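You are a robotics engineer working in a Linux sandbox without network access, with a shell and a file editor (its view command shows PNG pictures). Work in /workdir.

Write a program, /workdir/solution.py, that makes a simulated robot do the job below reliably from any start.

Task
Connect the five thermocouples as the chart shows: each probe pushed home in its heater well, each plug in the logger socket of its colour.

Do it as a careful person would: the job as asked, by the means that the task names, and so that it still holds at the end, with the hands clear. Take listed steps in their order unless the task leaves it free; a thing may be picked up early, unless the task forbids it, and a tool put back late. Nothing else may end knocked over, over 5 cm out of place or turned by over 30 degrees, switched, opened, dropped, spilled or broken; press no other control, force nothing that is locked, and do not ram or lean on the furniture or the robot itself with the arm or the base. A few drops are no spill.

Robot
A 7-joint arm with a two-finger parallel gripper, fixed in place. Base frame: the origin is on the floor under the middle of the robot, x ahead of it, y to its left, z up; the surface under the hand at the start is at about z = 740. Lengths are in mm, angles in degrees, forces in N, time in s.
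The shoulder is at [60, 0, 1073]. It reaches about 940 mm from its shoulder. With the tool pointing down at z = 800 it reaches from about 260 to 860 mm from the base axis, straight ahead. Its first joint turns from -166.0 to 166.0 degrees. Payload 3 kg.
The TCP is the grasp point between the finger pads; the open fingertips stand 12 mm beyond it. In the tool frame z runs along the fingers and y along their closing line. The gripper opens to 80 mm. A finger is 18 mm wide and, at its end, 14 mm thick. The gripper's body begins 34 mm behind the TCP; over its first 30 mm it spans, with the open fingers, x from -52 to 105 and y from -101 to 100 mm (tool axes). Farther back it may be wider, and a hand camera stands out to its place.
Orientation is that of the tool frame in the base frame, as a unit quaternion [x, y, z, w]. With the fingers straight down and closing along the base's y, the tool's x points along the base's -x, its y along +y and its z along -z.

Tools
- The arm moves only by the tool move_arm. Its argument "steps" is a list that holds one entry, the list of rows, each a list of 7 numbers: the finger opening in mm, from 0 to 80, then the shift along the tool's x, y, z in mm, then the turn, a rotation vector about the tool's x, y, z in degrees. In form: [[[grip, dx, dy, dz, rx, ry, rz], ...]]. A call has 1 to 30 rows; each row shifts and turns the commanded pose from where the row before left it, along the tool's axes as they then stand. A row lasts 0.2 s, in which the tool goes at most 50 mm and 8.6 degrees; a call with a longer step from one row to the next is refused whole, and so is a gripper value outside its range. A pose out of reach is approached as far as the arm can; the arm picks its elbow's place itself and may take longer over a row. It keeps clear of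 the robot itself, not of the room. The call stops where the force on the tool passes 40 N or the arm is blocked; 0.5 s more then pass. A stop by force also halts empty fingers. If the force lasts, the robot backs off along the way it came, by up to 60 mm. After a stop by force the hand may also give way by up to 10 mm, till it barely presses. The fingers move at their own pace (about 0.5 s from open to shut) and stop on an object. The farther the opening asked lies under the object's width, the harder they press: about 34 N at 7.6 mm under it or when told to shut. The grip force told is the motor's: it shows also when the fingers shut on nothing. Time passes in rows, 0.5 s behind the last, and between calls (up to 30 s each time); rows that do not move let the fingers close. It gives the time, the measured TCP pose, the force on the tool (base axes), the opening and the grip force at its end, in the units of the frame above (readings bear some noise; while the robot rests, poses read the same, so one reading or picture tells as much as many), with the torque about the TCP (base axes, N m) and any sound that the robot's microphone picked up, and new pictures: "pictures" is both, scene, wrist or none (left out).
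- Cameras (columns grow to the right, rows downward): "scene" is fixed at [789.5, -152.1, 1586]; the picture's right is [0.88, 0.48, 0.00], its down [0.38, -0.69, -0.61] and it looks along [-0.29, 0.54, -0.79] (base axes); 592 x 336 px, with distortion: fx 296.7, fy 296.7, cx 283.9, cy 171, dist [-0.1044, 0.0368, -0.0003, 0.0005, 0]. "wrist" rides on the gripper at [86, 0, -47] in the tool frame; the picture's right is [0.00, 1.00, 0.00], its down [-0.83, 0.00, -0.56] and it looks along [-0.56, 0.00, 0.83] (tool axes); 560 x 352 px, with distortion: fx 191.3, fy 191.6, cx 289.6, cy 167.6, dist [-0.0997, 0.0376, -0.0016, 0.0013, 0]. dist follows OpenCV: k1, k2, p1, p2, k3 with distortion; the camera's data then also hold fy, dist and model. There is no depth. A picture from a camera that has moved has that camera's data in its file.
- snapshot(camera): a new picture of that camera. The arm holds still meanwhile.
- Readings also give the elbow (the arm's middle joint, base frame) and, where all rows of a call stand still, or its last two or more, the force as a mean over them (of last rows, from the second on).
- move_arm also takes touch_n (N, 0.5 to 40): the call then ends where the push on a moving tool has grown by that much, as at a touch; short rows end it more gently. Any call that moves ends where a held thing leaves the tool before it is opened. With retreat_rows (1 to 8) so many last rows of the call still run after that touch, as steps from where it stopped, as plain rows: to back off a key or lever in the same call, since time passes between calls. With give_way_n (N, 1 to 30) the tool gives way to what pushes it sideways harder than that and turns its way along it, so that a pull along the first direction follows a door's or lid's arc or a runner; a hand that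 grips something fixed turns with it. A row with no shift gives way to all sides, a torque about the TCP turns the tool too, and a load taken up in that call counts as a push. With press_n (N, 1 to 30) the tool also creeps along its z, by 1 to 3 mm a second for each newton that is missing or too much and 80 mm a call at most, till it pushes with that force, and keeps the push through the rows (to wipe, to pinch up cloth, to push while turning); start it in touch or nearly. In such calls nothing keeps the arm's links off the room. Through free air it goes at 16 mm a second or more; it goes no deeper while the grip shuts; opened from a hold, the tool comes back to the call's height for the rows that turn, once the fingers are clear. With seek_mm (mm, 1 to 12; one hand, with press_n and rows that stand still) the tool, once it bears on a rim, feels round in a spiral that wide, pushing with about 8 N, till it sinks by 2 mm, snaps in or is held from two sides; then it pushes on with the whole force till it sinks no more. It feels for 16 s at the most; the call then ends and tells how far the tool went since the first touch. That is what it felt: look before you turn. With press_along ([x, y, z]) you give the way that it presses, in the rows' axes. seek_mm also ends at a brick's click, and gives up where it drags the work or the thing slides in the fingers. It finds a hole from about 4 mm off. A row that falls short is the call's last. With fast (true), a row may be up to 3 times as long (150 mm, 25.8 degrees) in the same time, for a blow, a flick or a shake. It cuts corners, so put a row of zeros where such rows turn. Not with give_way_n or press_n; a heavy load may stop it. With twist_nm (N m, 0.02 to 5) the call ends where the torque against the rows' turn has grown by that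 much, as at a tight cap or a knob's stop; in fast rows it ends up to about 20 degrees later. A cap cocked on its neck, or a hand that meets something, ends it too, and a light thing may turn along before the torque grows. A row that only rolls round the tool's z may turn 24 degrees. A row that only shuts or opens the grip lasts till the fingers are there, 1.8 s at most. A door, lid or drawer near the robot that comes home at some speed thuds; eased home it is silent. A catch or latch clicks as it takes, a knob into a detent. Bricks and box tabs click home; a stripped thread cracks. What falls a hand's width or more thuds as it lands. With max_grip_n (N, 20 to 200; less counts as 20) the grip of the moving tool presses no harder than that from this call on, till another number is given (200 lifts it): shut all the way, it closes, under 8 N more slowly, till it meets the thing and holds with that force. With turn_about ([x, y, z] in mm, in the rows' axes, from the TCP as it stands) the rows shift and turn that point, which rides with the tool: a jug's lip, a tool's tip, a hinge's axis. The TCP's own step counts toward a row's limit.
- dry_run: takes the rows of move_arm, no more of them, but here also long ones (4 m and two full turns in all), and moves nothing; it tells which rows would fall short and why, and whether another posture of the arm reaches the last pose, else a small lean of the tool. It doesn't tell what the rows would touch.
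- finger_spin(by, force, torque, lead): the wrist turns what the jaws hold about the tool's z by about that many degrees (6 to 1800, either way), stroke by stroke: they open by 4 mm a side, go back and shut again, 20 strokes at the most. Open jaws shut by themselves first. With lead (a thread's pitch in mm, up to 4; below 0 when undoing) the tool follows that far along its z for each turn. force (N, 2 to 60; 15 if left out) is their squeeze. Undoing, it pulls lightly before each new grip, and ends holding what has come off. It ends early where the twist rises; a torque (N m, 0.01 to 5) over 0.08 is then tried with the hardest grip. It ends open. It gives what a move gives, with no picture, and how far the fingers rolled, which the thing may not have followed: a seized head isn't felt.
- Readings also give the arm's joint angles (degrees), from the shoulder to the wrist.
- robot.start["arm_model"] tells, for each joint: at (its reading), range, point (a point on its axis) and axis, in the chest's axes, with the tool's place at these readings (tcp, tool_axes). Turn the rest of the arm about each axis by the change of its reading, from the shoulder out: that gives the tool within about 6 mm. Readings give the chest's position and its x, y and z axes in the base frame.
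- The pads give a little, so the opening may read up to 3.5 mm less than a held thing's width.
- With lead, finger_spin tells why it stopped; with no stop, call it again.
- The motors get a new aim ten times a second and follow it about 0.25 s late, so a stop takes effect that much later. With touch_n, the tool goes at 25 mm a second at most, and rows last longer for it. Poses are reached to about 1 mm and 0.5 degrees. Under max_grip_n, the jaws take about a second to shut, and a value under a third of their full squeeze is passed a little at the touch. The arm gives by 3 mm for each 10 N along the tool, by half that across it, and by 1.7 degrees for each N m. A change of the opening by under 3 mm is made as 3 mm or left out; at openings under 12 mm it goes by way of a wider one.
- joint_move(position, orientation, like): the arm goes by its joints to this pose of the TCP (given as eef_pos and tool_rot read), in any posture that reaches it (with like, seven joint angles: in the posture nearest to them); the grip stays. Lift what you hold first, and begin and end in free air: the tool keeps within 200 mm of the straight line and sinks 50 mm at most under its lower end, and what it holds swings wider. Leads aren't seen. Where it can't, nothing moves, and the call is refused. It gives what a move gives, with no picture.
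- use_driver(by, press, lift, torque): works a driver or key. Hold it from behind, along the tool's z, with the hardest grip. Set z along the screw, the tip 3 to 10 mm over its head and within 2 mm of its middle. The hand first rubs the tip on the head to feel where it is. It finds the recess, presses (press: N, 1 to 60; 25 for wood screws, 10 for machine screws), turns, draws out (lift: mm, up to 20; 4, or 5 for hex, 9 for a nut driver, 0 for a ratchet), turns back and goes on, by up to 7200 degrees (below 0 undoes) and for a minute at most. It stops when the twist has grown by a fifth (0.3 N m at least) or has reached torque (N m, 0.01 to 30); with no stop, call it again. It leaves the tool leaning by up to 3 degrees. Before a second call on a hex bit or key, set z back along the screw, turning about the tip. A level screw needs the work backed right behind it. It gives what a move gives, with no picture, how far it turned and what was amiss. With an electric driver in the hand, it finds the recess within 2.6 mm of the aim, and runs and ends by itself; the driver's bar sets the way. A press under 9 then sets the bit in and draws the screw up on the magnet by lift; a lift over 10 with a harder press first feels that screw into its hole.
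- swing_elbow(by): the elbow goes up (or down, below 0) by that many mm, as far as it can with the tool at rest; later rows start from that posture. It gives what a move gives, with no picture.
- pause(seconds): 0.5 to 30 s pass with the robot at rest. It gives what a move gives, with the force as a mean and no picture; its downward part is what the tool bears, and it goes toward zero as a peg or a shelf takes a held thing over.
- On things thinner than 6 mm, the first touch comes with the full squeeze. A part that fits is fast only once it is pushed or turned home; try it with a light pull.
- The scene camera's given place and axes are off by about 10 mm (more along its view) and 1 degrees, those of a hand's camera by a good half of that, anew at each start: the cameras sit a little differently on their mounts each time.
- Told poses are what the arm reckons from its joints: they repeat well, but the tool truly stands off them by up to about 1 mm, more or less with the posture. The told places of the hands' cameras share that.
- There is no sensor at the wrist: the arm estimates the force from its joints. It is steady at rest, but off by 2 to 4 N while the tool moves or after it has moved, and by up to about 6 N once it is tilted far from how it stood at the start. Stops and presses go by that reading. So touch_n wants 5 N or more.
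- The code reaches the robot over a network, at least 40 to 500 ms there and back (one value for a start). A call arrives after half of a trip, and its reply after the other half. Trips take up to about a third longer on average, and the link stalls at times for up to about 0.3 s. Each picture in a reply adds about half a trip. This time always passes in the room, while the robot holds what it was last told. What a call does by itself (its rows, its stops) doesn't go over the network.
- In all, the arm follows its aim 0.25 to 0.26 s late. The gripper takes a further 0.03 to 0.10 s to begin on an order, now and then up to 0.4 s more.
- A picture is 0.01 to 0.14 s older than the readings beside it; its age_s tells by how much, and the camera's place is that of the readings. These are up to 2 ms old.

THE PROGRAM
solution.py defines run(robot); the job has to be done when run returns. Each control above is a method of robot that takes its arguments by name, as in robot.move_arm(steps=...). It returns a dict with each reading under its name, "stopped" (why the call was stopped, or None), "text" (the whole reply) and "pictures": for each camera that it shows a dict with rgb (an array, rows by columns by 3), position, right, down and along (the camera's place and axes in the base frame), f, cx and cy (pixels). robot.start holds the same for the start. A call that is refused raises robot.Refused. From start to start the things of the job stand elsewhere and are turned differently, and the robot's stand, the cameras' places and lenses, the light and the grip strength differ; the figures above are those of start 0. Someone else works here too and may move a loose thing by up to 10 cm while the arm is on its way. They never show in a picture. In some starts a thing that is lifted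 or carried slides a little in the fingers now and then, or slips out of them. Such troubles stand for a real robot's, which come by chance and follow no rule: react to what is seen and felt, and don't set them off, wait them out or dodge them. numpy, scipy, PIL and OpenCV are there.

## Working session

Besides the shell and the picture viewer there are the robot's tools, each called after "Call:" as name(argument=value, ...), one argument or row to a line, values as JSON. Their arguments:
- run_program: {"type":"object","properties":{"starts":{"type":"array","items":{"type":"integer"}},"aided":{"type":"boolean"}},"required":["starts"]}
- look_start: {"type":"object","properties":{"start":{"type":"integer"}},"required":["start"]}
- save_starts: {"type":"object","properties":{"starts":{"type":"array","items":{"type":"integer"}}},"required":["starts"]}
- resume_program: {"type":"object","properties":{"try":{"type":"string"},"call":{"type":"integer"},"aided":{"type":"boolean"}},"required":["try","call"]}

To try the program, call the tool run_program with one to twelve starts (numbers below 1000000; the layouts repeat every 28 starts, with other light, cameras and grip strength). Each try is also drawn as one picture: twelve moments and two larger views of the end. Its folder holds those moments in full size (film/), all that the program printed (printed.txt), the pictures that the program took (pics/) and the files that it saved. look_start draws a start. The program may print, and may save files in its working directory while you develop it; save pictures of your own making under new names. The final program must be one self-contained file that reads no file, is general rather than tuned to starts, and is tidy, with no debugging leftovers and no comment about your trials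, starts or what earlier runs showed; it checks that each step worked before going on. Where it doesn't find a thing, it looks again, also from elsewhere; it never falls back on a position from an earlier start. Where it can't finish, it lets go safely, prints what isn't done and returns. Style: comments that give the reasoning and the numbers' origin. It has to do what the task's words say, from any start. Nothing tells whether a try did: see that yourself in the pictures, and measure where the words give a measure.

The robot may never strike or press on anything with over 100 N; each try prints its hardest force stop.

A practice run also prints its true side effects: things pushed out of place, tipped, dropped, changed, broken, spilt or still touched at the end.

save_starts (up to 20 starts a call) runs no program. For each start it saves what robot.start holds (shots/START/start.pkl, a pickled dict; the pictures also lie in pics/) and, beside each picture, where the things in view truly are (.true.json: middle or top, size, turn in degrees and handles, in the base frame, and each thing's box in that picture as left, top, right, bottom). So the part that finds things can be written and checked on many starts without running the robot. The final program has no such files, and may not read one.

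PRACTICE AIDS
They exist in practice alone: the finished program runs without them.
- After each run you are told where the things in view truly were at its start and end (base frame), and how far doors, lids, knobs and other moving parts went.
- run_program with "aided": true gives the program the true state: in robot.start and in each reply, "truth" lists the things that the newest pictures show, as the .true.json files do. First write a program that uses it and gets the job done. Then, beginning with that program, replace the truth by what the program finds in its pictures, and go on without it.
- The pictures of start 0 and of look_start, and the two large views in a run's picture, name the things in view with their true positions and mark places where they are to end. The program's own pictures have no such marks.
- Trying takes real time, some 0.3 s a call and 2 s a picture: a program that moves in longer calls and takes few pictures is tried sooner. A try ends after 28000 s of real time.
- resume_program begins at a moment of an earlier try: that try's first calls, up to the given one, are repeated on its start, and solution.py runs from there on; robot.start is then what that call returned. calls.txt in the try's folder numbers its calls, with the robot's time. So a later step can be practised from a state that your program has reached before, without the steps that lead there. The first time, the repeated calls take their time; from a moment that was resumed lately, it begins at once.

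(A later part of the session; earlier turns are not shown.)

```bash
cd /workdir && cat src/00_head.py src/35_room.py
```

```text
"""Connect five thermocouples: plugs into the logger, probes into the heater.

Lengths are in mm, angles in degrees, forces in N.
"""
import itertools

import cv2
import numpy as np
from scipy.optimize import least_squares, linear_sum_assignment
from scipy.spatial import cKDTree
from scipy.spatial.transform import Rotation

UP = np.array([0.0, 0.0, 1.0])

# From the robot's description.
TABLE_Z = 740.0
SHOULDER = np.array([60.0, 0.0, 1073.0])
CAMERA_IN_TOOL = np.array([86.0, 0.0, -47.0])
FINGER_TIP = 12.0          # the fingertips stand this far beyond the TCP
FINGER_HALF_WIDTH = 9.0

# Sizes of the equipment, triangulated from hand-camera pictures.
LOGGER_SIZE = (77.0, 256.0, 58.0)      # depth, width, height
SOCKET_PITCH, SOCKET_HEIGHT, PIN_GAP = 47.0, 36.0, 11.1
WELL_PITCH, WELL_HEIGHT = 42.0, 88.3
WELLS_BEHIND_FACE = 136.0              # only centres the search for the wells
TABLE_EDGE = -180.0                    # the bench top ends this far before the logger
CHART_TILT = 28.0
CHART_ROWS = 211.0 - 39.5 * np.arange(5)          # up the board from its foot
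CHART_LEAD, CHART_DIGIT, CHART_SOCKET = -143.0, -25.0, 119.0   # columns

# Hues of the lead colours once the grey bench is made neutral.
HUES = {"yellow": 48.0, "orange": 23.0, "blue": 214.0, "purple": 271.0}
HUE_RANGES = {"yellow": 13.0, "orange": 13.0, "blue": 17.0, "purple": 28.0}
SATURATIONS = {"yellow": 0.55, "orange": 0.55, "blue": 0.48, "purple": 0.36}
COLOURS = ("black",) + tuple(HUES)
MIN_MATCH = 0.5            # true outlines score 0.5 to 0.9
MIN_IMPRINT = 0.62         # a plug's print, read the right way round, scores more


class Trouble(Exception):
    """A step did not work; the caller looks again and tries another way."""


# ---------------------------------------------------------------- geometry

def unit(v):
    return np.asarray(v, float) / (np.linalg.norm(v) + 1e-12)


def level(azimuth):
    """Horizontal unit vector."""
    a = np.radians(azimuth)
    return np.array([np.cos(a), np.sin(a), 0.0])


def azimuth_of(v):
    return float(np.degrees(np.arctan2(v[1], v[0])))


def wrap(angle):
    return (angle + 180.0) % 360.0 - 180.0


def turn(rotation_vector):
    return Rotation.from_rotvec(np.radians(rotation_vector)).as_matrix()


def turn_vector(matrix):
    return np.degrees(Rotation.from_matrix(matrix).as_rotvec())


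def angle_between(a, b):
    return float(np.degrees(np.arccos(np.clip(unit(a) @ unit(b), -1, 1))))


def span(low, high, step):
    """Evenly spaced values from low to high, at most step apart."""
    return np.linspace(low, high, int(np.ceil(abs(high - low) / step - 1e-9)) + 1)


class Pose:
    """A frame: origin p, and its axes as the columns of R."""

    def __init__(self, p, R):
        self.p, self.R = np.array(p, float), np.array(R, float)

    def __matmul__(self, other):
        return Pose(self.p + self.R @ other.p, self.R @ other.R)

    def inverse(self):
        return Pose(-self.R.T @ self.p, self.R.T)

    def at(self, *local):
        return self.p + self.R @ np.array(local, float)

    def to_world(self, points):
        return np.asarray(points, float) @ self.R.T + self.p

    def to_local(self, points):
        return (np.asarray(points, float) - self.p) @ self.R

    def shifted(self, by):
        return Pose(self.p + by, self.R)

    @property
    def x(self):
        return self.R[:, 0]

    @property
    def y(self):
        return self.R[:, 1]

    @property
    def z(self):
        return self.R[:, 2]


def upright(p, azimuth):
    """A frame with z up and x along the azimuth."""
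    return Pose(p, turn(UP * azimuth))


def tool_axes(heading, lean=0.0, toward=None):
    """Fingers down and the camera looking along the heading; then the
    fingers are leaned toward an azimuth (the heading if none is given)."""
    toward = heading if toward is None else toward
    down = turn(UP * heading) @ np.diag([-1.0, 1.0, -1.0])
    return turn(level(toward - 90.0) * lean) @ down


def heading_and_lean(R):
    """Inverse of tool_axes; the lean comes as a rotation vector."""
    lean = unit(np.cross(-UP, R[:, 2])) * angle_between(-UP, R[:, 2])
    return azimuth_of(-(turn(-lean) @ R)[:, 0]), lean


def camera_pose(eye, heading, lean=0.0, toward=None):
    """The tool pose that puts the hand camera at eye."""
    R = tool_axes(heading, lean, toward)
    return Pose(eye - R @ CAMERA_IN_TOOL, R)


# ---------------------------------------------------------------- room to move

class Box:
    """A solid between two corners in a frame."""

    def __init__(self, frame, low, high):
        low, high = np.array(low, float), np.array(high, float)
        self.pose = Pose(frame.to_world((low + high) / 2), frame.R)
        self.half = np.abs(high - low) / 2

    def distance(self, points):
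        """From the surface; below 0 inside."""
        beyond = np.abs(self.pose.to_local(points)) - self.half
        return np.linalg.norm(np.maximum(beyond, 0), axis=-1) + np.minimum(beyond.max(-1), 0)

    def depth(self, eye, rays, margin=0.0):
        """How far each ray runs before it meets the box; inf if it misses."""
        start, way = self.pose.to_local(eye), rays @ self.pose.R + 1e-9
        near, far = -np.inf, np.inf
        for k in range(3):
            middle, half = -start[k] / way[..., k], (self.half[k] + margin) / np.abs(way[..., k])
            near, far = np.maximum(near, middle - half), np.minimum(far, middle + half)
        return np.where((near < far) & (far > 0), near, np.inf)


def fixtures(bench):
    """The equipment as boxes."""
    depth, width, height = LOGGER_SIZE
    board = bench.chart @ Pose(np.zeros(3), turn([0, CHART_TILT, 0]))
    return {"logger": Box(bench.logger, (0, -width / 2, 0), (depth, width / 2, height)),
            "logger lugs": Box(bench.logger, (28, -152, 0), (54, 152, 5)),
            "cord outlet": Box(bench.logger, (depth, width / 2, 0), (depth + 42, width / 2 + 26, 8)),
            "heater base": Box(bench.heater, (-58, -129, 0), (51, 129, 42)),
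            "heater lugs": Box(bench.heater, (-13, -152, 0), (13, 152, 5)),
            "heater": Box(bench.heater, (-39, -116, 0), (33, 116, WELL_HEIGHT)),
            "chart": Box(board, (-3, -215, 0), (110, 215, 305))}


def slab(xs, ys, z, step=11.0):
    return np.array([(x, y, z) for x in span(*xs, step) for y in span(*ys, step)])


def finger_points(opening):
    """The fingers in the tool frame; they thicken from 14 to 26 mm upward."""
    return np.concatenate([
        slab((-FINGER_HALF_WIDTH, FINGER_HALF_WIDTH), side * (opening / 2 + np.array([0, thick])), z, 7)
        for side in (1, -1) for z, thick in ((FINGER_TIP, 14), (3, 14), (-6, 15), (-20, 22), (-32, 26))])


# The rest of the hand in the tool frame, in slices: the described envelope,
# filled in from scene pictures of the hand.
HAND_POINTS = np.concatenate(
    [slab((-half, half), (-102, 102), z)                                   # body
     for z, half in ((-34, 13), (-42, 20), (-56, 24), (-70, 26), (-85, 30), (-100, 32))]
    + [slab((-54, -25), (-21, 21), z) for z in (-44, -60, -75, -90)]       # cable box
    + [slab(xs, (-17, 17), z)                                              # camera
       for z, xs in ((-51, (98, 105)), (-61, (86, 110)), (-71, (72, 117)), (-88, (35, 95)))]
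    + [slab((-50, 50), (-50, 50), z, 25) for z in (-125, -160, -200, -250)])   # wrist


def flange_of(pose):
    """From the shoulder to the flange. It lies 207 mm behind the TCP, and the
    wrist joint 88 mm beside it (from arm_model)."""
    return pose.at(0, 0, -207) - SHOULDER


def winding(pose):
    """The unwrapped heading of a pose. The last joint (-209 to 119 degrees)
    turns it from 111 to the right of outward to 201 to the left, with 8 to spare."""
    middle = azimuth_of(flange_of(pose)) + 21
    return middle + wrap(heading_and_lean(pose.R)[0] - middle)


def in_reach(pose, spare=20.0):
    """The stretched arm gets the wrist joint 715 mm from the shoulder. A hand
    that leans far gets any heading, as the forearm then rolls with it."""
    flange = flange_of(pose)
    along = flange @ pose.z
    return (190 < np.hypot(along, np.linalg.norm(flange - along * pose.z) - 88) < 715 - spare
            and (winding(pose) > azimuth_of(flange) - 111 or angle_between(pose.z, -UP) > 40))


def upright_stop(place, heading):
    """The nearest (pose, heading) with the fingers down that the arm can take."""
    outward = azimuth_of(place - SHOULDER)
    heading = float(np.clip(heading, outward - 108, outward + 198))
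    pose = Pose(place, tool_axes(heading))
    while not in_reach(pose) and (pose.p - SHOULDER) @ level(outward) > 400:
        pose = pose.shifted(-10 * level(outward))
    return pose, heading
```

```bash
cd /workdir && cat src/40_leads.py; ls; ls dev; cat dev/t27.py dev/sm.sh dev/sm2.sh dev/tr.sh dev/build.sh dev/dbg.py
```

```text
# ---------------------------------------------------------------- the leads

class Shape:
    """The coloured body of a plug or probe. Its frame lies in its middle,
    with x toward the metal nose (pins or tip) and the cable at the other end."""

    def __init__(self, name, half, nose, outline):
        self.name, self.half, self.nose = name, np.array(half), nose
        self.corners = np.array(outline, float)


RELIEF, RELIEF_RADIUS, PIN_RADIUS = 8.0, 3.5, 2.0
CABLE_RADIUS, CABLE_LENGTH = 1.75, 400.0
# Sizes from hand-camera pictures; the edges are rounded by about a millimetre.
PLUG = Shape("plug", (17.0, 12.5, 6.5), 15.0,
             [np.multiply(signs, np.array([16.2, 11.7, 5.7]) + 0.8 * face)
              for signs in itertools.product((1, -1), repeat=3) for face in np.eye(3)])
PROBE = Shape("probe", (22.5, 7.0, 7.0), 36.0,
              [(end * x, r * np.cos(a), r * np.sin(a)) for end in (1, -1)
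               for x, r in ((22.5, 6.2), (21.7, 7.0)) for a in np.radians(np.arange(0, 360, 15))])

# The top of a plug bears a + and the thermocouple type that goes with its
# colour: (white or dark ink, strokes), in mm with the pins pointing up.
PLUS = [[(-9, -8), (-1, -8)], [(-5, -12), (-5, -4)]]
LETTERS = {"black": (1, [[(-1, -1), (3, -1), (3, 8), (0, 10), (-4, 8)]]),
           "orange": (-1, [[(-4, 10), (-4, 0), (4, 10), (4, 0)]]),
           "yellow": (-1, [[(-4, -1), (-4, 10)], [(3, -1), (-2, 4), (4, 10)]]),
           "blue": (1, [[(-4, -1), (4, -1)], [(0, -1), (0, 10)]]),
           "purple": (1, [[(4, -1), (-4, -1), (-4, 10), (4, 10)], [(-4, 4.5), (3, 4.5)]])}
FREE_ENOUGH = 200.0
TRACE_STEP = 5.0


class Part:
    """A plug or probe as seen. match is 1 where its outline fits perfectly;
    free is the length from its nose on that no other lead lies on."""

    def __init__(self, colour, shape, pose, match=0.0):
        self.colour, self.shape, self.pose, self.match = colour, shape, pose, match
        self.free = FREE_ENOUGH

    @property
    def key(self):
        return self.colour, self.shape

    @property
    def covered(self):
        """A cable across a plug would ride along on it; off a probe's tip it slides."""
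        return self.shape is PLUG and self.free < PLUG.nose + 2 * PLUG.half[0]

    @property
    def tilt(self):
        return angle_between(self.pose.z, UP)

    @property
    def tail(self):
        return self.pose.at(-self.shape.half[0] - RELIEF, 0, 0)

    def reversed(self):
        return Part(self.colour, self.shape, self.pose @ upright(np.zeros(3), 180), self.match)

    def box(self, cable=0.0):
        return Box(self.pose, -self.shape.half - [RELIEF + cable, 0, 0], self.shape.half)


class Sight:
    """One hand-camera view, sorted into how much each pixel looks like each
    lead (0 to 1; NaN where the view cannot tell)."""

    def __init__(self, view, bench):
        self.view = view
        rows, columns = view.rgb.shape[:2]
        pixels = np.dstack(np.meshgrid(np.arange(columns), np.arange(rows))).astype(float)
        flat = (pixels - view.centre) / view.focal
        for _ in range(6):
            flat += 0.8 * (pixels - view.distorted(flat)) / view.focal
        eye, rays = view.pose.p, np.dstack([flat, np.ones((rows, columns))]) @ view.pose.R.T

        def shows(box, margin):
            return np.isfinite(box.depth(eye, rays, margin))

        on = {name: shows(box, 2.0) for name, box in fixtures(bench).items()}
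        inner = view.opening / 2
        hand = shows(Box(view.tool, (-30, -104, -100), (20, 104, -34)), 1.0)
        for side in (1, -1):
            hand |= shows(Box(view.tool, (-10, side * inner, -9), (10, side * (inner + 14), 12)), 1.0)
            hand |= shows(Box(view.tool, (-10, side * (inner + 4), -34), (10, side * (inner + 27), -6)), 1.0)
        ground = bench.logger.to_local(
            eye + rays * ((eye[2] - TABLE_Z) / np.maximum(-rays[..., 2:], 1e-3)))
        near = (ground[..., 0] < 380) & (np.abs(ground[..., 1]) < 640)
        table = near & (ground[..., 0] > TABLE_EDGE) & ~hand & ~np.any(list(on.values()), 0)

        # The grey top gives the white balance and, smoothed, the local light.
        if table.mean() > 0.08:
            bench.grey = np.median(view.rgb[table], 0)
        rgb = view.rgb / bench.grey
        hue, chroma = hue_and_chroma(rgb)
        grey, strength = rgb.mean(-1), chroma / (rgb.max(-1) + 0.15)
        bare = np.float32(table & (strength < 0.1) & (grey > 0.6))
        light = ((cv2.GaussianBlur(grey * bare, (0, 0), 14) + 1e-3)
                 / (cv2.GaussianBlur(bare, (0, 0), 14) + 1e-3))
        self.rgb = rgb
        # Black has a third of the top's brightness; shadows keep over three quarters.
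        self.looks = {name: np.clip((strength - 0.07) / (SATURATIONS[name] - 0.07), 0, 1)
                      * np.clip((HUE_RANGES[name] - np.abs(wrap(hue - middle))) / 4 + 0.5, 0, 1)
                      for name, middle in HUES.items()}
        self.looks["black"] = (np.clip((0.82 - grey / light) / 0.38, 0, 1)
                               * np.clip((0.3 - strength) / 0.12, 0, 1))
        for name, image in self.looks.items():
            y = (2 - bench.socket_of[name]) * SOCKET_PITCH
            patch = Box(bench.logger, (0, y - 18, SOCKET_HEIGHT - 11), (0, y + 18, SOCKET_HEIGHT + 11))
            hidden = ~table if name == "black" else (on["chart"] & ~on["heater"]) | shows(patch, 1.5)
            image[hidden | hand] = np.nan
            self.looks[name] = np.float32(image)

    def sample(self, colour, pixels):
        rows, columns = self.rgb.shape[:2]
        inside = ((pixels >= 0) & (pixels <= [columns - 1, rows - 1])).all(-1)
        return np.where(inside, self.view.sample(pixels, self.looks[colour]), np.nan)

    def outline(self, shape, pose):
        """Points on the body's outline (in its frame), their pixels and normals."""
        corners = self.view.pixels(pose.to_world(shape.corners))
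        ring = cv2.convexHull(np.float32(corners), returnPoints=False).ravel()
        ring = np.r_[ring, ring[0]]
        sides = np.diff(corners[ring], axis=0)
        lengths = np.linalg.norm(sides, axis=1) + 1e-6
        around = np.r_[0, np.cumsum(lengths)]
        stations = (np.arange(64) + 0.5) / 64 * around[-1]
        points = np.stack([np.interp(stations, around, c) for c in shape.corners[ring].T], 1)
        side = np.searchsorted(around, stations) - 1
        normals = sides[side, ::-1] * [1, -1] / lengths[side, None]
        return points, self.view.pixels(pose.to_world(points)), normals

    def edges(self, part, reach):
        """Where the part's colour ends, within reach pixels of its outline:
        the outline's points, the edge pixels, the normals and the contrasts."""
        points, pixels, normals = self.outline(part.shape, part.pose)
        offsets = np.arange(-reach - 2.5, reach + 2.6, 0.5)
        profile = self.sample(part.colour, pixels[:, None] + offsets[:, None] * normals[:, None])
        windows = np.lib.stride_tricks.sliding_window_view(profile, 11, axis=1)
        steps = (windows * np.repeat([0.25, 0, -0.25], [4, 3, 4])).sum(-1)
        best = np.nan_to_num(steps - 0.03 * np.abs(offsets[5:-5]), nan=-9).argmax(1)
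        each = np.arange(len(best))
        falls = np.clip(-np.diff(windows[each, best], axis=1), 0, None) ** 2 + 1e-6
        shift = offsets[5 + best] + falls @ np.arange(-2.25, 2.5, 0.5) / falls.sum(1)
        known = np.isfinite(steps[:, steps.shape[1] // 2])
        return (points[known], (pixels + shift[:, None] * normals)[known], normals[known],
                np.clip(steps[each, best][known], 0, 1))

    def probe_out(self, seat):
        """How far a probe stands out of its well, by the top of its handle
        seen from the side; None if it is not there. Its colour is sampled on
        the spot, as it may be in the hand's shadow."""
        pose, (length, radius, _) = seat.pose, PROBE.half
        xs, ys = span(-13, 13, 0.25), span(-length - 12, 12, 0.25)
        rgb = self.view.at(grid(pose.p, unit(np.cross(pose.x, pose.p - self.view.pose.p)), pose.x, xs, ys), self.rgb)
        own = np.median(rgb[abs(ys) < 12][:, abs(xs) < 4], (0, 1))
        unlike = np.clip(np.linalg.norm(np.log((rgb + 0.17) / (own + 0.17)), axis=-1), 0, 1)
        x, y = np.meshgrid(span(-10, 10, 0.25), span(-4, 12, 0.25))
        body = (abs(x) < radius) & (y > 0) | (abs(x) < RELIEF_RADIUS) & (seat.colour == "black")
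        score, (row, _) = best_match(unlike[ys < -7], cv2.GaussianBlur(np.float32(~body), (0, 0), 2))
        # The rounded edge makes the top look a millimetre lower than it is.
        return float(y.mean() - ys[row] - length + 1) if score > 0.6 and own.min() < 0.55 else None


def fit_part(sights, guess, slack, reaches):
    """Moves a part till its outline lies on the edges seen. slack is how far
    the guess may be off along and about its own axes."""
    slack = np.array(slack, float)
    part, v = Part(guess.colour, guess.shape, guess.pose), np.zeros(6)

    def moved(v):
        return guess.pose @ Pose(v[:3], turn(v[3:]))

    for reach in reaches:
        found = [(sight.view, *sight.edges(part, reach)) for sight in sights]

        def misfit(v):
            pose = moved(v)
            return np.concatenate([((view.pixels(pose.to_world(points)) - edge) * normals).sum(1)
                                   for view, points, edge, normals, _ in found])

        contrast = np.concatenate([f[-1] for f in found])
        for _ in range(3):
            errors = misfit(v)
            slopes = np.stack([(misfit(v + 0.01 * d) - errors) / 0.01 for d in np.eye(6)], 1)
            weights = contrast ** 2 / (1 + (errors / (0.25 * reach + 0.2)) ** 2)
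            v = v - np.linalg.solve(slopes.T * weights @ slopes + np.diag(slack ** -2),
                                    slopes.T @ (weights * errors) + v / slack ** 2)
        part.pose = moved(v)
    contrast = np.concatenate([sight.edges(part, 0.5)[-1] for sight in sights])
    # An outline that is mostly hidden proves little.
    part.match = float(contrast.sum() / max(len(contrast), 32 * min(len(sights), 3)))
    return part


class Scene:
    """The leads as several views taken together show them."""

    def __init__(self, sights, bench):
        self.sights, self.bench = sights, bench

    def looks(self, colour, points, unknown=0.0, beside=None):
        """How much the points look like a lead in all views that show them
        (beside a box, if one is given). One view tells no depth, so above the
        table it takes two."""
        values = np.array([s.sample(colour, s.view.pixels(points)) for s in self.sights])
        if beside is not None:
            eyes = [s.view.pose.p for s in self.sights]
            values[np.isfinite([beside.depth(eye, points - eye, 2.0) for eye in eyes])] = np.nan
        count = np.isfinite(values).sum(0)
        mean = np.nansum(np.sqrt(np.abs(values)), 0) / np.maximum(count, 1)
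        return np.where(count > (points[..., 2] > TABLE_Z + 9), mean ** 2, unknown)

    def spots(self, colour, shape, height):
        """Poses of the most likely bodies lying level at this height."""
        step, logger = 2.0, self.bench.logger
        plane = grid(logger.at(0, 0, height), logger.x, logger.y,
                     span(TABLE_EDGE - 20, 330, step), span(-620, 620, step))
        seen = np.float32(self.looks(colour, plane))
        x, y = np.meshgrid(*[step * np.arange(-16, 17)] * 2)
        yaws, scores = np.arange(0, 180, 10), []
        for yaw in yaws:
            c, s, _ = level(yaw)
            beyond = np.maximum(abs(c * x + s * y) - shape.half[0], abs(c * y - s * x) - shape.half[1])
            # The middle of a plug is left out, as its letter is printed there.
            rim, around = (beyond < -0.5) & (beyond > -7.5), (beyond > 3) & (beyond < 7)
            scores.append(cv2.filter2D(seen, -1, np.float32(rim / rim.sum() - around / around.sum())))
        scores = np.array(scores)
        for _ in range(8):
            k, row, column = np.unravel_index(scores.argmax(), scores.shape)
            if scores[k, row, column] < 0.3:
                return
            yield upright(plane[row, column], azimuth_of(logger.x) + yaws[k])
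            alike = np.abs(wrap(2 * (yaws - yaws[k]))) < 90
            scores[alike[:, None, None] & (np.linalg.norm(plane - plane[row, column], axis=-1) < 18)] = 0

    def fit(self, colour, shape, pose):
        roll = 2 if shape is PLUG else 0.01
        slack = (9, 9, 6, roll, 12 if pose.p[2] > TABLE_Z + 15 else 2, 20)
        part = fit_part(self.sights, Part(colour, shape, pose), slack, (4, 3, 2, 1.5))
        # Shading biases the height by up to 2.5 mm; what is that near the table lies on it.
        flat = upright(part.pose.p * [1, 1, 0] + UP * (TABLE_Z + shape.half[2]), azimuth_of(part.pose.x))
        if abs(part.pose.p[2] - flat.p[2]) < 3 and part.tilt < 4:
            return fit_part(self.sights, Part(colour, shape, flat), (3, 3, 0.01, 0.01, 0.01, 3), (2, 1.5))
        return fit_part(self.sights, part, (3, 3, 3, 3 * roll, 15, 5), (2, 1.5))

    def find(self, colour, shape):
        """The part on the table, else on top of the equipment, else None."""
        other = PROBE if shape is PLUG else PLUG
        for floor in (0.0, LOGGER_SIZE[2], WELL_HEIGHT, 20.0, 41.0):
            spots = list(self.spots(colour, shape, floor + shape.half[2]))
            fits = [self.fit(colour, shape, pose) for pose in spots]
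            if shape is PLUG:
                read = [(self.imprint(way), way) for part in fits if part.match > 0.35
                        for way in (part, part.reversed())]
                read = [(score + way.match, way) for score, way in read if score > MIN_IMPRINT]
                if read:
                    return max(read, key=lambda pair: pair[0])[1]
                on_edge = Pose(UP * (shape.half[1] - shape.half[2]), turn([90, 0, 0]))
                fits += [self.fit(colour, shape, pose @ on_edge) for pose in spots]
            for part in sorted(fits, key=self.merit, reverse=True):
                if (self.merit(part) > MIN_MATCH and part.pose.p[2] > TABLE_Z + 2
                        and part.match > self.fit(colour, other, part.pose).match):
                    return max((part, part.reversed()), key=self.tail_evidence)
        return None

    def merit(self, part):
        """A mains cord with its shadow has the outline of a black probe, but is
        not black all across: real bodies are, to 0.85, and cords to under 0.5."""
        stripes = grid(part.pose.p, part.pose.x, np.cross(UP, part.pose.x), span(-15, 15, 3), span(-5, 5, 2.5))
        solid = self.looks("black", stripes, 0.5).mean(1).min() / 0.85 if part.colour == "black" else 1
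        return part.match * min(solid, 1)

    def prints(self, plug, play):
        """(score, mm toward the cable) of a plug's print in the two best views."""
        ink, letter = LETTERS[plug.colour]
        template = ink * lettering(PLUS + letter, (55, 39), 2, 4)
        ys = span(-13.5 - play, 13.5 + play, 0.5)
        face = grid(plug.pose.at(0, 0, PLUG.half[2]), -plug.pose.y, -plug.pose.x, span(-11, 11, 0.5), ys)
        found = sorted(best_match(s.view.at(face).mean(-1), template) for s in self.sights)
        return np.mean([(score, ys[row]) for score, (row, _) in found[-2:]], 0)

    def imprint(self, plug):
        """How well a plug's upper face shows its print where it should be."""
        return float(self.prints(plug, 1.5)[0])

    def plug_out(self, seat):
        """How far a plug stands out of its socket, or None if it is not there.
        The strokes of LETTERS lie a millimetre behind the real print."""
        score, out = self.prints(seat, 8)
        return float(out + 1) if score > 0.45 else None

    def tail_evidence(self, part):
        """The body is the same both ways; the black strain relief and the
        cable behind it mark its back end."""
        relief = part.tail + part.pose.x * np.array([[2.0], [4.0]])
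        return self.looks("black", relief, 0.4).mean() + 3 * self.follow(part, 60)[1].mean()

    def follow(self, part, length):
        """Traces the cable from a part step by step, keeping the 150 best
        smooth curves. Returns the best one and how well each point is seen."""
        step, lowest = TRACE_STEP, TABLE_Z + CABLE_RADIUS
        bends = np.radians([(a, b) for a in (-30, -16, -7, 0, 7, 16, 30) for b in (-22, -8, 0, 8, 22)])
        paths, ways = part.tail[None, None], -part.pose.x[None]
        seen, totals = np.ones((1, 1)), np.zeros(1)
        for _ in range(int(length / step)):
            left = np.cross(UP + 1e-3, ways)
            left /= np.linalg.norm(left, axis=1, keepdims=True)
            turned = (ways[:, None] + bends[:, :1] * left[:, None]
                      + bends[:, 1:] * np.cross(ways, left)[:, None]).reshape(-1, 3)
            parent = np.repeat(np.arange(len(ways)), len(bends))
            ends = paths[parent, -1]
            turned[:, 2] = np.maximum(turned[:, 2], (lowest - ends[:, 2]) / step)
            turned /= np.linalg.norm(turned, axis=1, keepdims=True)
            ends = ends + step * turned
            looks = self.looks(part.colour, ends, 0.12)
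            gain = (np.sqrt(looks) - 2.0 * (1 - (turned * ways[parent]).sum(1))
                    - 0.012 * np.minimum(ends[:, 2] - lowest, 6))
            order = np.argsort(-(totals[parent] + gain))
            cells = np.round(np.c_[ends / 1.5, turned * 4][order]) @ (41.0 ** np.arange(6))
            keep = order[np.sort(np.unique(cells, return_index=True)[1])[:150]]
            paths = np.concatenate([paths[parent[keep]], ends[keep, None]], 1)
            seen = np.c_[seen[parent[keep]], looks[keep]]
            ways, totals = turned[keep], totals[parent[keep]] + gain[keep]
        return paths[0], seen[0]

    def cable(self, part):
        """The cable from a part, up to where 40 mm of it are not seen."""
        points, seen = self.follow(part, CABLE_LENGTH - 30)
        good = np.flatnonzero(seen > 0.2)
        gaps = np.flatnonzero(np.diff(good) > 8)
        last = good[gaps[0] if len(gaps) else -1]
        return points[:last + 1], seen[:last + 1]

    def free_length(self, part):
        """The length from the nose to the first lead that lies on top: at a
        crossing the upper colour is the one seen."""
        half, nose = part.shape.half, part.shape.nose
        xs = span(half[0] + nose, -half[0] - RELIEF, 1.0)
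        ridge = part.pose.p + xs[:, None] * part.pose.x + UP * np.where(abs(xs) < half[0], half[2] + 2, 4)[:, None]
        cable, _ = self.follow(part, FREE_ENOUGH - len(xs))
        stations = span(0, len(cable) - 1, 0.2)
        line = np.r_[ridge, np.stack([np.interp(stations, np.arange(len(cable)), c) for c in cable.T], 1) + UP]
        others = {name: self.looks(name, line) for name in COLOURS if name != part.colour}
        if "black" in others:
            others["black"][:len(xs) + 3] = 0      # print, relief and shadows are dark, too
        above = np.flatnonzero(np.max(list(others.values()), 0) > self.looks(part.colour, line) + 0.3)
        return float(above[0]) if len(above) else FREE_ENOUGH


dev
pics
runs
shots
solution.py
src
start0
v
ba.pkl
ba2.pkl
build.sh
cache
dbg.py
e1.py
e2.py
e3.py
ed.py
fin.py
ins.py
lib0.py
loggers.pkl
m1.py
m2.py
m3.py
m4.py
m5.py
m6.py
main1.py
main2.py
mp.py
off.py
pic.py
sheet.py
sm.sh
sm2.sh
src_r014
src_r018
src_r019
t1.py
t10.py
t11.py
t12.py
t13.py
t14.py
t15.py
t16.py
t17.py
t18.py
t19.py
t2.py
t20.py
t21.py
t22.py
t23.py
t24.py
t25.py
t26.py
t27.py
t28.py
t3.py
t4.py
t5.py
t6.py
t7.py
t8.py
t9.py
tr.sh
x1.py
zoom.py
from off import *
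# per probe insertion: azimuth, turn of the hand, result; keeps crops
out=[]
for d in sorted(glob.glob('/workdir/runs/%s_start*'%sys.argv[1])):
    run,st=int(d.split('/')[-1][:3]),int(d.split('start')[1]); L,b=bench_of(run,st); c=0; cur=None; done=[]
    for l in open(d+'/trace.txt'):
        if l[0].isdigit(): c=int(l.split()[0])
        w=l.replace('[',' ').replace(']',' ').split()
        if l.startswith('>> =='): cur=dict(col=w[2],u=float(w[4]),v=float(w[5]),az=int(w[7]),held=[]) if w[3]=='probe' else None
        if cur and l.startswith('>> held'): cur['held'].append(c)
        if cur and l.startswith('>> pushed'): cur.setdefault('push',[]).append(float(w[2]))
        if cur and l.startswith('>> out') and len(cur['held'])==2:
            a,e=cur['held']; H=[heading_and_lean(pose_of(L[i][2]).R)[0] for i in range(a,e+1) if 'eef_pos' in L[i][2]]
            q=[L[i][2]['joint angles'] for i in (a,e)]
            rough=(q[1][0]+q[1][2]*.5-q[1][6]-q[1][4])-(q[0][0]+q[0][2]*.5-q[0][6]-q[0][4]); t=rough+wrap(H[-1]-H[0]-rough)
            seat=Room(b).seat(cur['col'],PROBE)
            T=min((x for x in L[c][2]['truth'] if 'probe' in x['name']),key=lambda x:np.linalg.norm(x['centre']-seat.pose.p))
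            v=wview(L[c][2],b.mount); im=v.at(grid(seat.pose.p,-b.heater.y,-UP,span(-60,60,.75),span(-75,75,.75)))
            out.append((cur['col'],round(t),run,st,c,cur['az'],T['centre'][2],w[2],cur['push'],bgr(im*1.2),''.join(done))); done.append(cur['col'][:2]); cur=None
out.sort(key=lambda o:o[:4]); pickle.dump(out,open('cache/ins.pkl','wb'))
for col in COLOURS: print(col,' '.join(f"{o[1]}({o[5]}){'*PINCH %d:%d*'%o[2:4] if o[6]>838.5 else ''}" for o in out if o[0]==col))
sheet([o[9] for o in out],12,1,labels=[f"{o[2]}:{o[3]} {o[1]}{' P' if o[6]>838.5 else ''}" for o in out])
#!/bin/sh
# short summary of a run: only steps and troubles
for d in /workdir/runs/$1*; do [ -n "$2" ] && [ "${d##*_start}" != "$2" ] && continue; printf "\n--- ${d##*/}"; awk '/^[0-9]+ /{n=$1} /^>>/{ if ($2=="entered") e++; else if ($2=="==") {sub(/ y[-0-9.]* t90/,""); sub(/ free 200.0/,""); printf "\n%d %s", n, substr($0,7,100)} else if ($2=="pushed") {printf " | e%d %s", e, ($NF=="snap")?"snap":"NOSNAP"; e=0} else if ($2=="out") printf " out %s",$3; else if ($2!="held" && $2!="hover" && $2!="outward" && $2!="inspect") printf " | %d %s", n, substr($0,4,90)}' $d/trace.txt | sed 's/  */ /g; s/\. / /g; s/\.\]/]/g; s/\[ /[/g; s/ T\[-*[012] -*[012] -*[012]\]//; s/\.0 / /g'; done; echo
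#!/bin/sh
# only the steps that were not plain
./sm.sh "$@" | grep -vE '^[0-9]+ [a-z]+ [a-z]+ \[[^]]*\] [-0-9]+ [0-9.]+( free [0-9]+)? \| (e1 (NOSNAP \| e0 )?snap out [-0-9.]+|[0-9]+ shift \[[^]]*\] [-0-9]+ w [0-9.]+)$' | sed 's/: the force on the tool changed[^|]*/ /g; s/the hand was //g' | cut -c1-${W:-230}
#!/bin/sh
# tr.sh RUN_DIR_PREFIX [from to] : prints only notes and stops, or a range of calls
f=$(ls -d /workdir/runs/$1*)/trace.txt
if [ -z "$2" ]; then awk '/^[0-9]+ /{n=$1} /^>>/{print n, substr($0,4,170)} /stopped|Error|Trouble/{ if ($0 !~ /changed by/ && $0 !~ /^>>/) print substr($0,1,230)}' $f
else awk -v a=$2 -v b=$3 '/^[0-9]+ /{n=$1} n>=a && n<=b' $f | sed "s/move_arm //; s/'pictures': //; s/ real=[0-9]*//" | cut -c1-200; fi
#!/bin/sh
cd /workdir && cat src/*.py $@ dev/dbg.py > solution.py && python3 -m py_compile solution.py && rm -rf __pycache__


# ---- development wrapper: records every call
import pickle as _pk, time as _tm, traceback as _tb
class _Rec:
    def __init__(s, robot):
        s._r = robot; s.start = robot.start; s.Refused = robot.Refused; s.log = [('start', {}, robot.start)]; s.t0 = _tm.time()
    def __getattr__(s, name):
        f = getattr(s._r, name)
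        def call(**kw):
            t = _tm.time(); rep = f(**kw); s.log.append((name, kw, rep)); n = len(s.log) - 1
            o = {k: v for k, v in kw.items() if k != 'steps' and v != 'none'}
            if name == 'dry_run': s.lines.append('%d dry %s' % (n, rep['text'][:150]))
            elif 'eef_pos' in rep:
                s.lines.append('%d %s n=%d %s t=%.1f real=%.0f p=%s F=%s w=%.1f q=%s %s %s' % (n, name, len(kw.get('steps', [[]])[0]), o, rep['clock'], _tm.time() - s.t0, rep['eef_pos'], rep['wrist_force'], rep['gripper_width'], [int(q) for q in rep['joint angles']], rep.get('heard') or '', (rep['stopped'] or '')[:70]))
            return rep
        return call
    lines = []
_print = print
def print(*a):
    _Rec.lines.append('>> ' + ' '.join(str(x) for x in a))
debug = print
PICTURES = "both"
def truly(arm, part, held=False):
    """offset of the true part from this one, in its axes"""
    T = [t for t in (arm.reply.get('truth') or []) if part.shape.name in t['name']]
    if not T: return ''
    if held: part = Part(part.colour, part.shape, arm.pose @ part.pose)
    mid = part.pose.at((part.shape.nose - RELIEF) / 2, 0, 0)
    t = min(T, key=lambda t: np.linalg.norm(t['centre'] - mid))
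    return 'T%s y%s t%s' % (((t['centre'] - mid) @ part.pose.R).round().astype(int), t.get('yaw'), t.get('tilt'))
_run = run
def run(robot):
    rec = _Rec(robot)
    try:
        _run(rec)
    except Exception:
        _Rec.lines.append(_tb.format_exc()); _print('CRASH', _tb.format_exc()[-300:])
    finally:
        for _, _, rep in rec.log:
            for p in (rep.get('pictures') or {}).values():
                if 'rgb' in p: p['png'] = cv2.imencode('.png', p.pop('rgb'))[1]
        _pk.dump(rec.log, open('log.pkl', 'wb'))
        open('trace.txt', 'w').write('\n'.join(_Rec.lines) + '\n')
        _print((['']+[l for l in _Rec.lines if l.startswith('>>')])[-1][:200], 'real %.0f' % (_tm.time() - rec.t0))
```

```bash
cd /workdir/dev && cat ../src/20_arm.py && rm -f ../v/a.png && timeout 550 python3 t27.py '0[12][4890]' | cut -c1-1500
```

```text
# ---------------------------------------------------------------- the arm

def along_path(start, path, step, swing):
    """(pose, heading) from start on, at most step mm and swing degrees apart.
    A stop is a Pose, or (Pose, heading) to say which way round to turn."""
    first, heading = start
    for stop in path:
        goal, wound = stop if isinstance(stop, tuple) else (stop, heading)
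        (_, lean0), (facing, lean1) = heading_and_lean(first.R), heading_and_lean(goal.R)
        change = wound + wrap(facing - wound) - heading
        # The 1.15 covers the coupling of lean and heading.
        angle = 1.15 * np.hypot(change, np.linalg.norm(lean1 - lean0))
        count = int(np.ceil(max(np.linalg.norm(goal.p - first.p) / step, angle / swing) - 1e-6))
        for t in np.arange(1, count + 1) / max(count, 1):
            yield (Pose(first.p + t * (goal.p - first.p),
                        turn(lean0 + t * (lean1 - lean0)) @ tool_axes(heading + t * change)),
                   heading + t * change)
        first, heading = goal, heading + change


class Arm:
    """Moves along paths of poses and keeps the latest readings."""

    def __init__(self, robot):
        self.robot = robot
        self.mount = Pose(np.zeros(3), np.eye(3))
        self.grip = float(np.clip(robot.start["gripper_width"], 0, 80))
        self.heading = 0.0
        self.heard = set()
        self.take(robot.start)
        # The last joint reads 0 when the camera looks away from the shoulder.
        turned = azimuth_of(self.pose.p - SHOULDER) - self.joints[6]
        self.heading = turned + wrap(self.heading - turned)

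    def take(self, reply):
        self.reply = reply
        self.pose = Pose(reply["eef_pos"], Rotation.from_quat(reply["tool_rot"]).as_matrix())
        self.force = np.array(reply["wrist_force"], float)
        self.opening = float(reply["gripper_width"])
        self.joints = np.array(reply["joint angles"], float)
        # The heading is not wrapped: it tells which way round the wrist is wound.
        self.heading += wrap(heading_and_lean(self.pose.R)[0] - self.heading)
        self.heard.update(sound for sound in ("snap", "pop") if sound in str(reply.get("heard")))

    @property
    def here(self):
        return self.pose, self.heading

    def rows(self, path, step, swing):
        poses = [self.pose] + [pose for pose, _ in along_path(self.here, path, step, swing)]
        steps = [a.inverse() @ b for a, b in zip(poses, poses[1:])]
        return [[float(self.grip)] + s.p.tolist() + turn_vector(s.R).tolist() for s in steps]

    def move(self, *path, step=45.0, swing=8.4, settle=0, pictures="none", **options):
        """Follows the path; returns why it was stopped, or None."""
        rows = self.rows(path, step, swing)
        rows += [[float(self.grip)] + [0.0] * 6] * max(settle, not rows)
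        # 20 rows turn by under 180 degrees, so take() can follow the winding.
        size = 20 if np.abs(np.array(rows)[:, 4:]).sum() > 150 else 30
        for first in range(0, len(rows), size):
            last = first + size >= len(rows)
            try:
                self.take(self.robot.move_arm(steps=[rows[first:first + size]],
                                              pictures=pictures if last else "none", **options))
            except self.robot.Refused as refusal:
                return f"refused: {refusal}"
            if self.reply["stopped"]:
                break
        return self.reply["stopped"]

    def can_follow(self, *path):
        for coarse in (1, 2, 3, 5, 9):
            rows = self.rows(path, 50.0 * coarse, 8.4 * coarse)
            if len(rows) <= 30:
                break
        try:
            reply = self.robot.dry_run(steps=[rows])
        except self.robot.Refused:
            return False
        return "row" not in str(reply.get("would fall short") or "")

    def repose(self, pose, heading, roll=0.0):
        """Rows let the elbow drift sideways, till the joints run into their
        limits. This goes to a pose with the elbow up and the forearm rolled
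        about as asked; it needs free air. False if the arm cannot."""
        outward = azimuth_of(pose.p - SHOULDER)
        try:
            self.take(self.robot.joint_move(
                position=pose.p.tolist(), orientation=Rotation.from_matrix(pose.R).as_quat().tolist(),
                like=[outward, 15.0, 0.0, 120.0, float(roll), 40.0, float(outward - heading - roll)]))
        except self.robot.Refused:
            return False
        self.heading = heading + wrap(self.heading - heading)
        return True

    def set_grip(self, opening, **options):
        self.grip = float(opening)
        self.move(settle=1, **options)

    def look(self, *path):
        """A hand-camera view at the path's end. Two still rows let the arm
        come to rest, as a picture is older than the pose told with it."""
        if self.move(*path, settle=2, pictures="wrist"):
            raise Trouble("the hand met something on its way to a viewpoint")
        return self.view()

    def view(self):
        picture = (self.reply.get("pictures") or {}).get("wrist")
        if picture is None:
            picture = self.robot.snapshot(camera="wrist")["pictures"]["wrist"]
        return View(picture, self.mount, self.pose, self.opening)


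black -216(36) -204(24) -203(23) -196(15) -196(16) -194(14) -194(15) -192(13) -191(11) -188(7) -186(6) -186(7) -180(0) -153(-27) -153(-28) 92(88) 94(86) 107(73)*PINCH 20:6* 123(57)*PINCH 20:16* 128(52)*PINCH 20:9* 136(44)*PINCH 19:18*
yellow -172(-16) -169(-19) -158(-22) -148(-32) -135(-45) -124(-64) -124(-65) -121(-58) -120(-60) -120(-60) -120(-60) -118(-62) -117(-63) -117(-63) -116(-64) -116(-64) -115(-64) -114(-66) -112(-69) -112(-68) -111(-61) -111(-68) -101(-79) -92(-88)*PINCH 19:9* 165(15) 174(6)
orange -194(14) -191(19) -191(20) -152(-28) -11(-168) 70(110) 71(109) 74(106) 89(91) 101(79) 105(76) 109(72) 110(71)*PINCH 18:1* 110(62)*PINCH 19:13* 113(68) 116(64) 116(57) 120(60) 123(50) 125(55) 125(55) 127(53)*PINCH 19:9* 130(50)
blue -200(20) 98(81) 103(77) 114(66) 114(66) 114(66) 114(66) 116(65) 116(64) 117(64) 117(63) 120(60) 120(53) 120(60) 121(59) 122(58) 122(66) 122(65) 122(57) 123(56) 123(49) 125(55) 127(52) 129(51)
purple -177(-3) -170(-10) -166(-22) -164(-16) -160(-20) -159(-21) -155(-25) -154(-25) -153(-26) -152(-28)*PINCH 20:6* -146(-35)*PINCH 20:16* -145(-36) -143(-36)*PINCH 20:9* -138(-42) -122(-57) -121(-52) -117(-72) -110(-70) -93(-87) 178(-6) 178(-7) 181(-9) 187(-7)
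```

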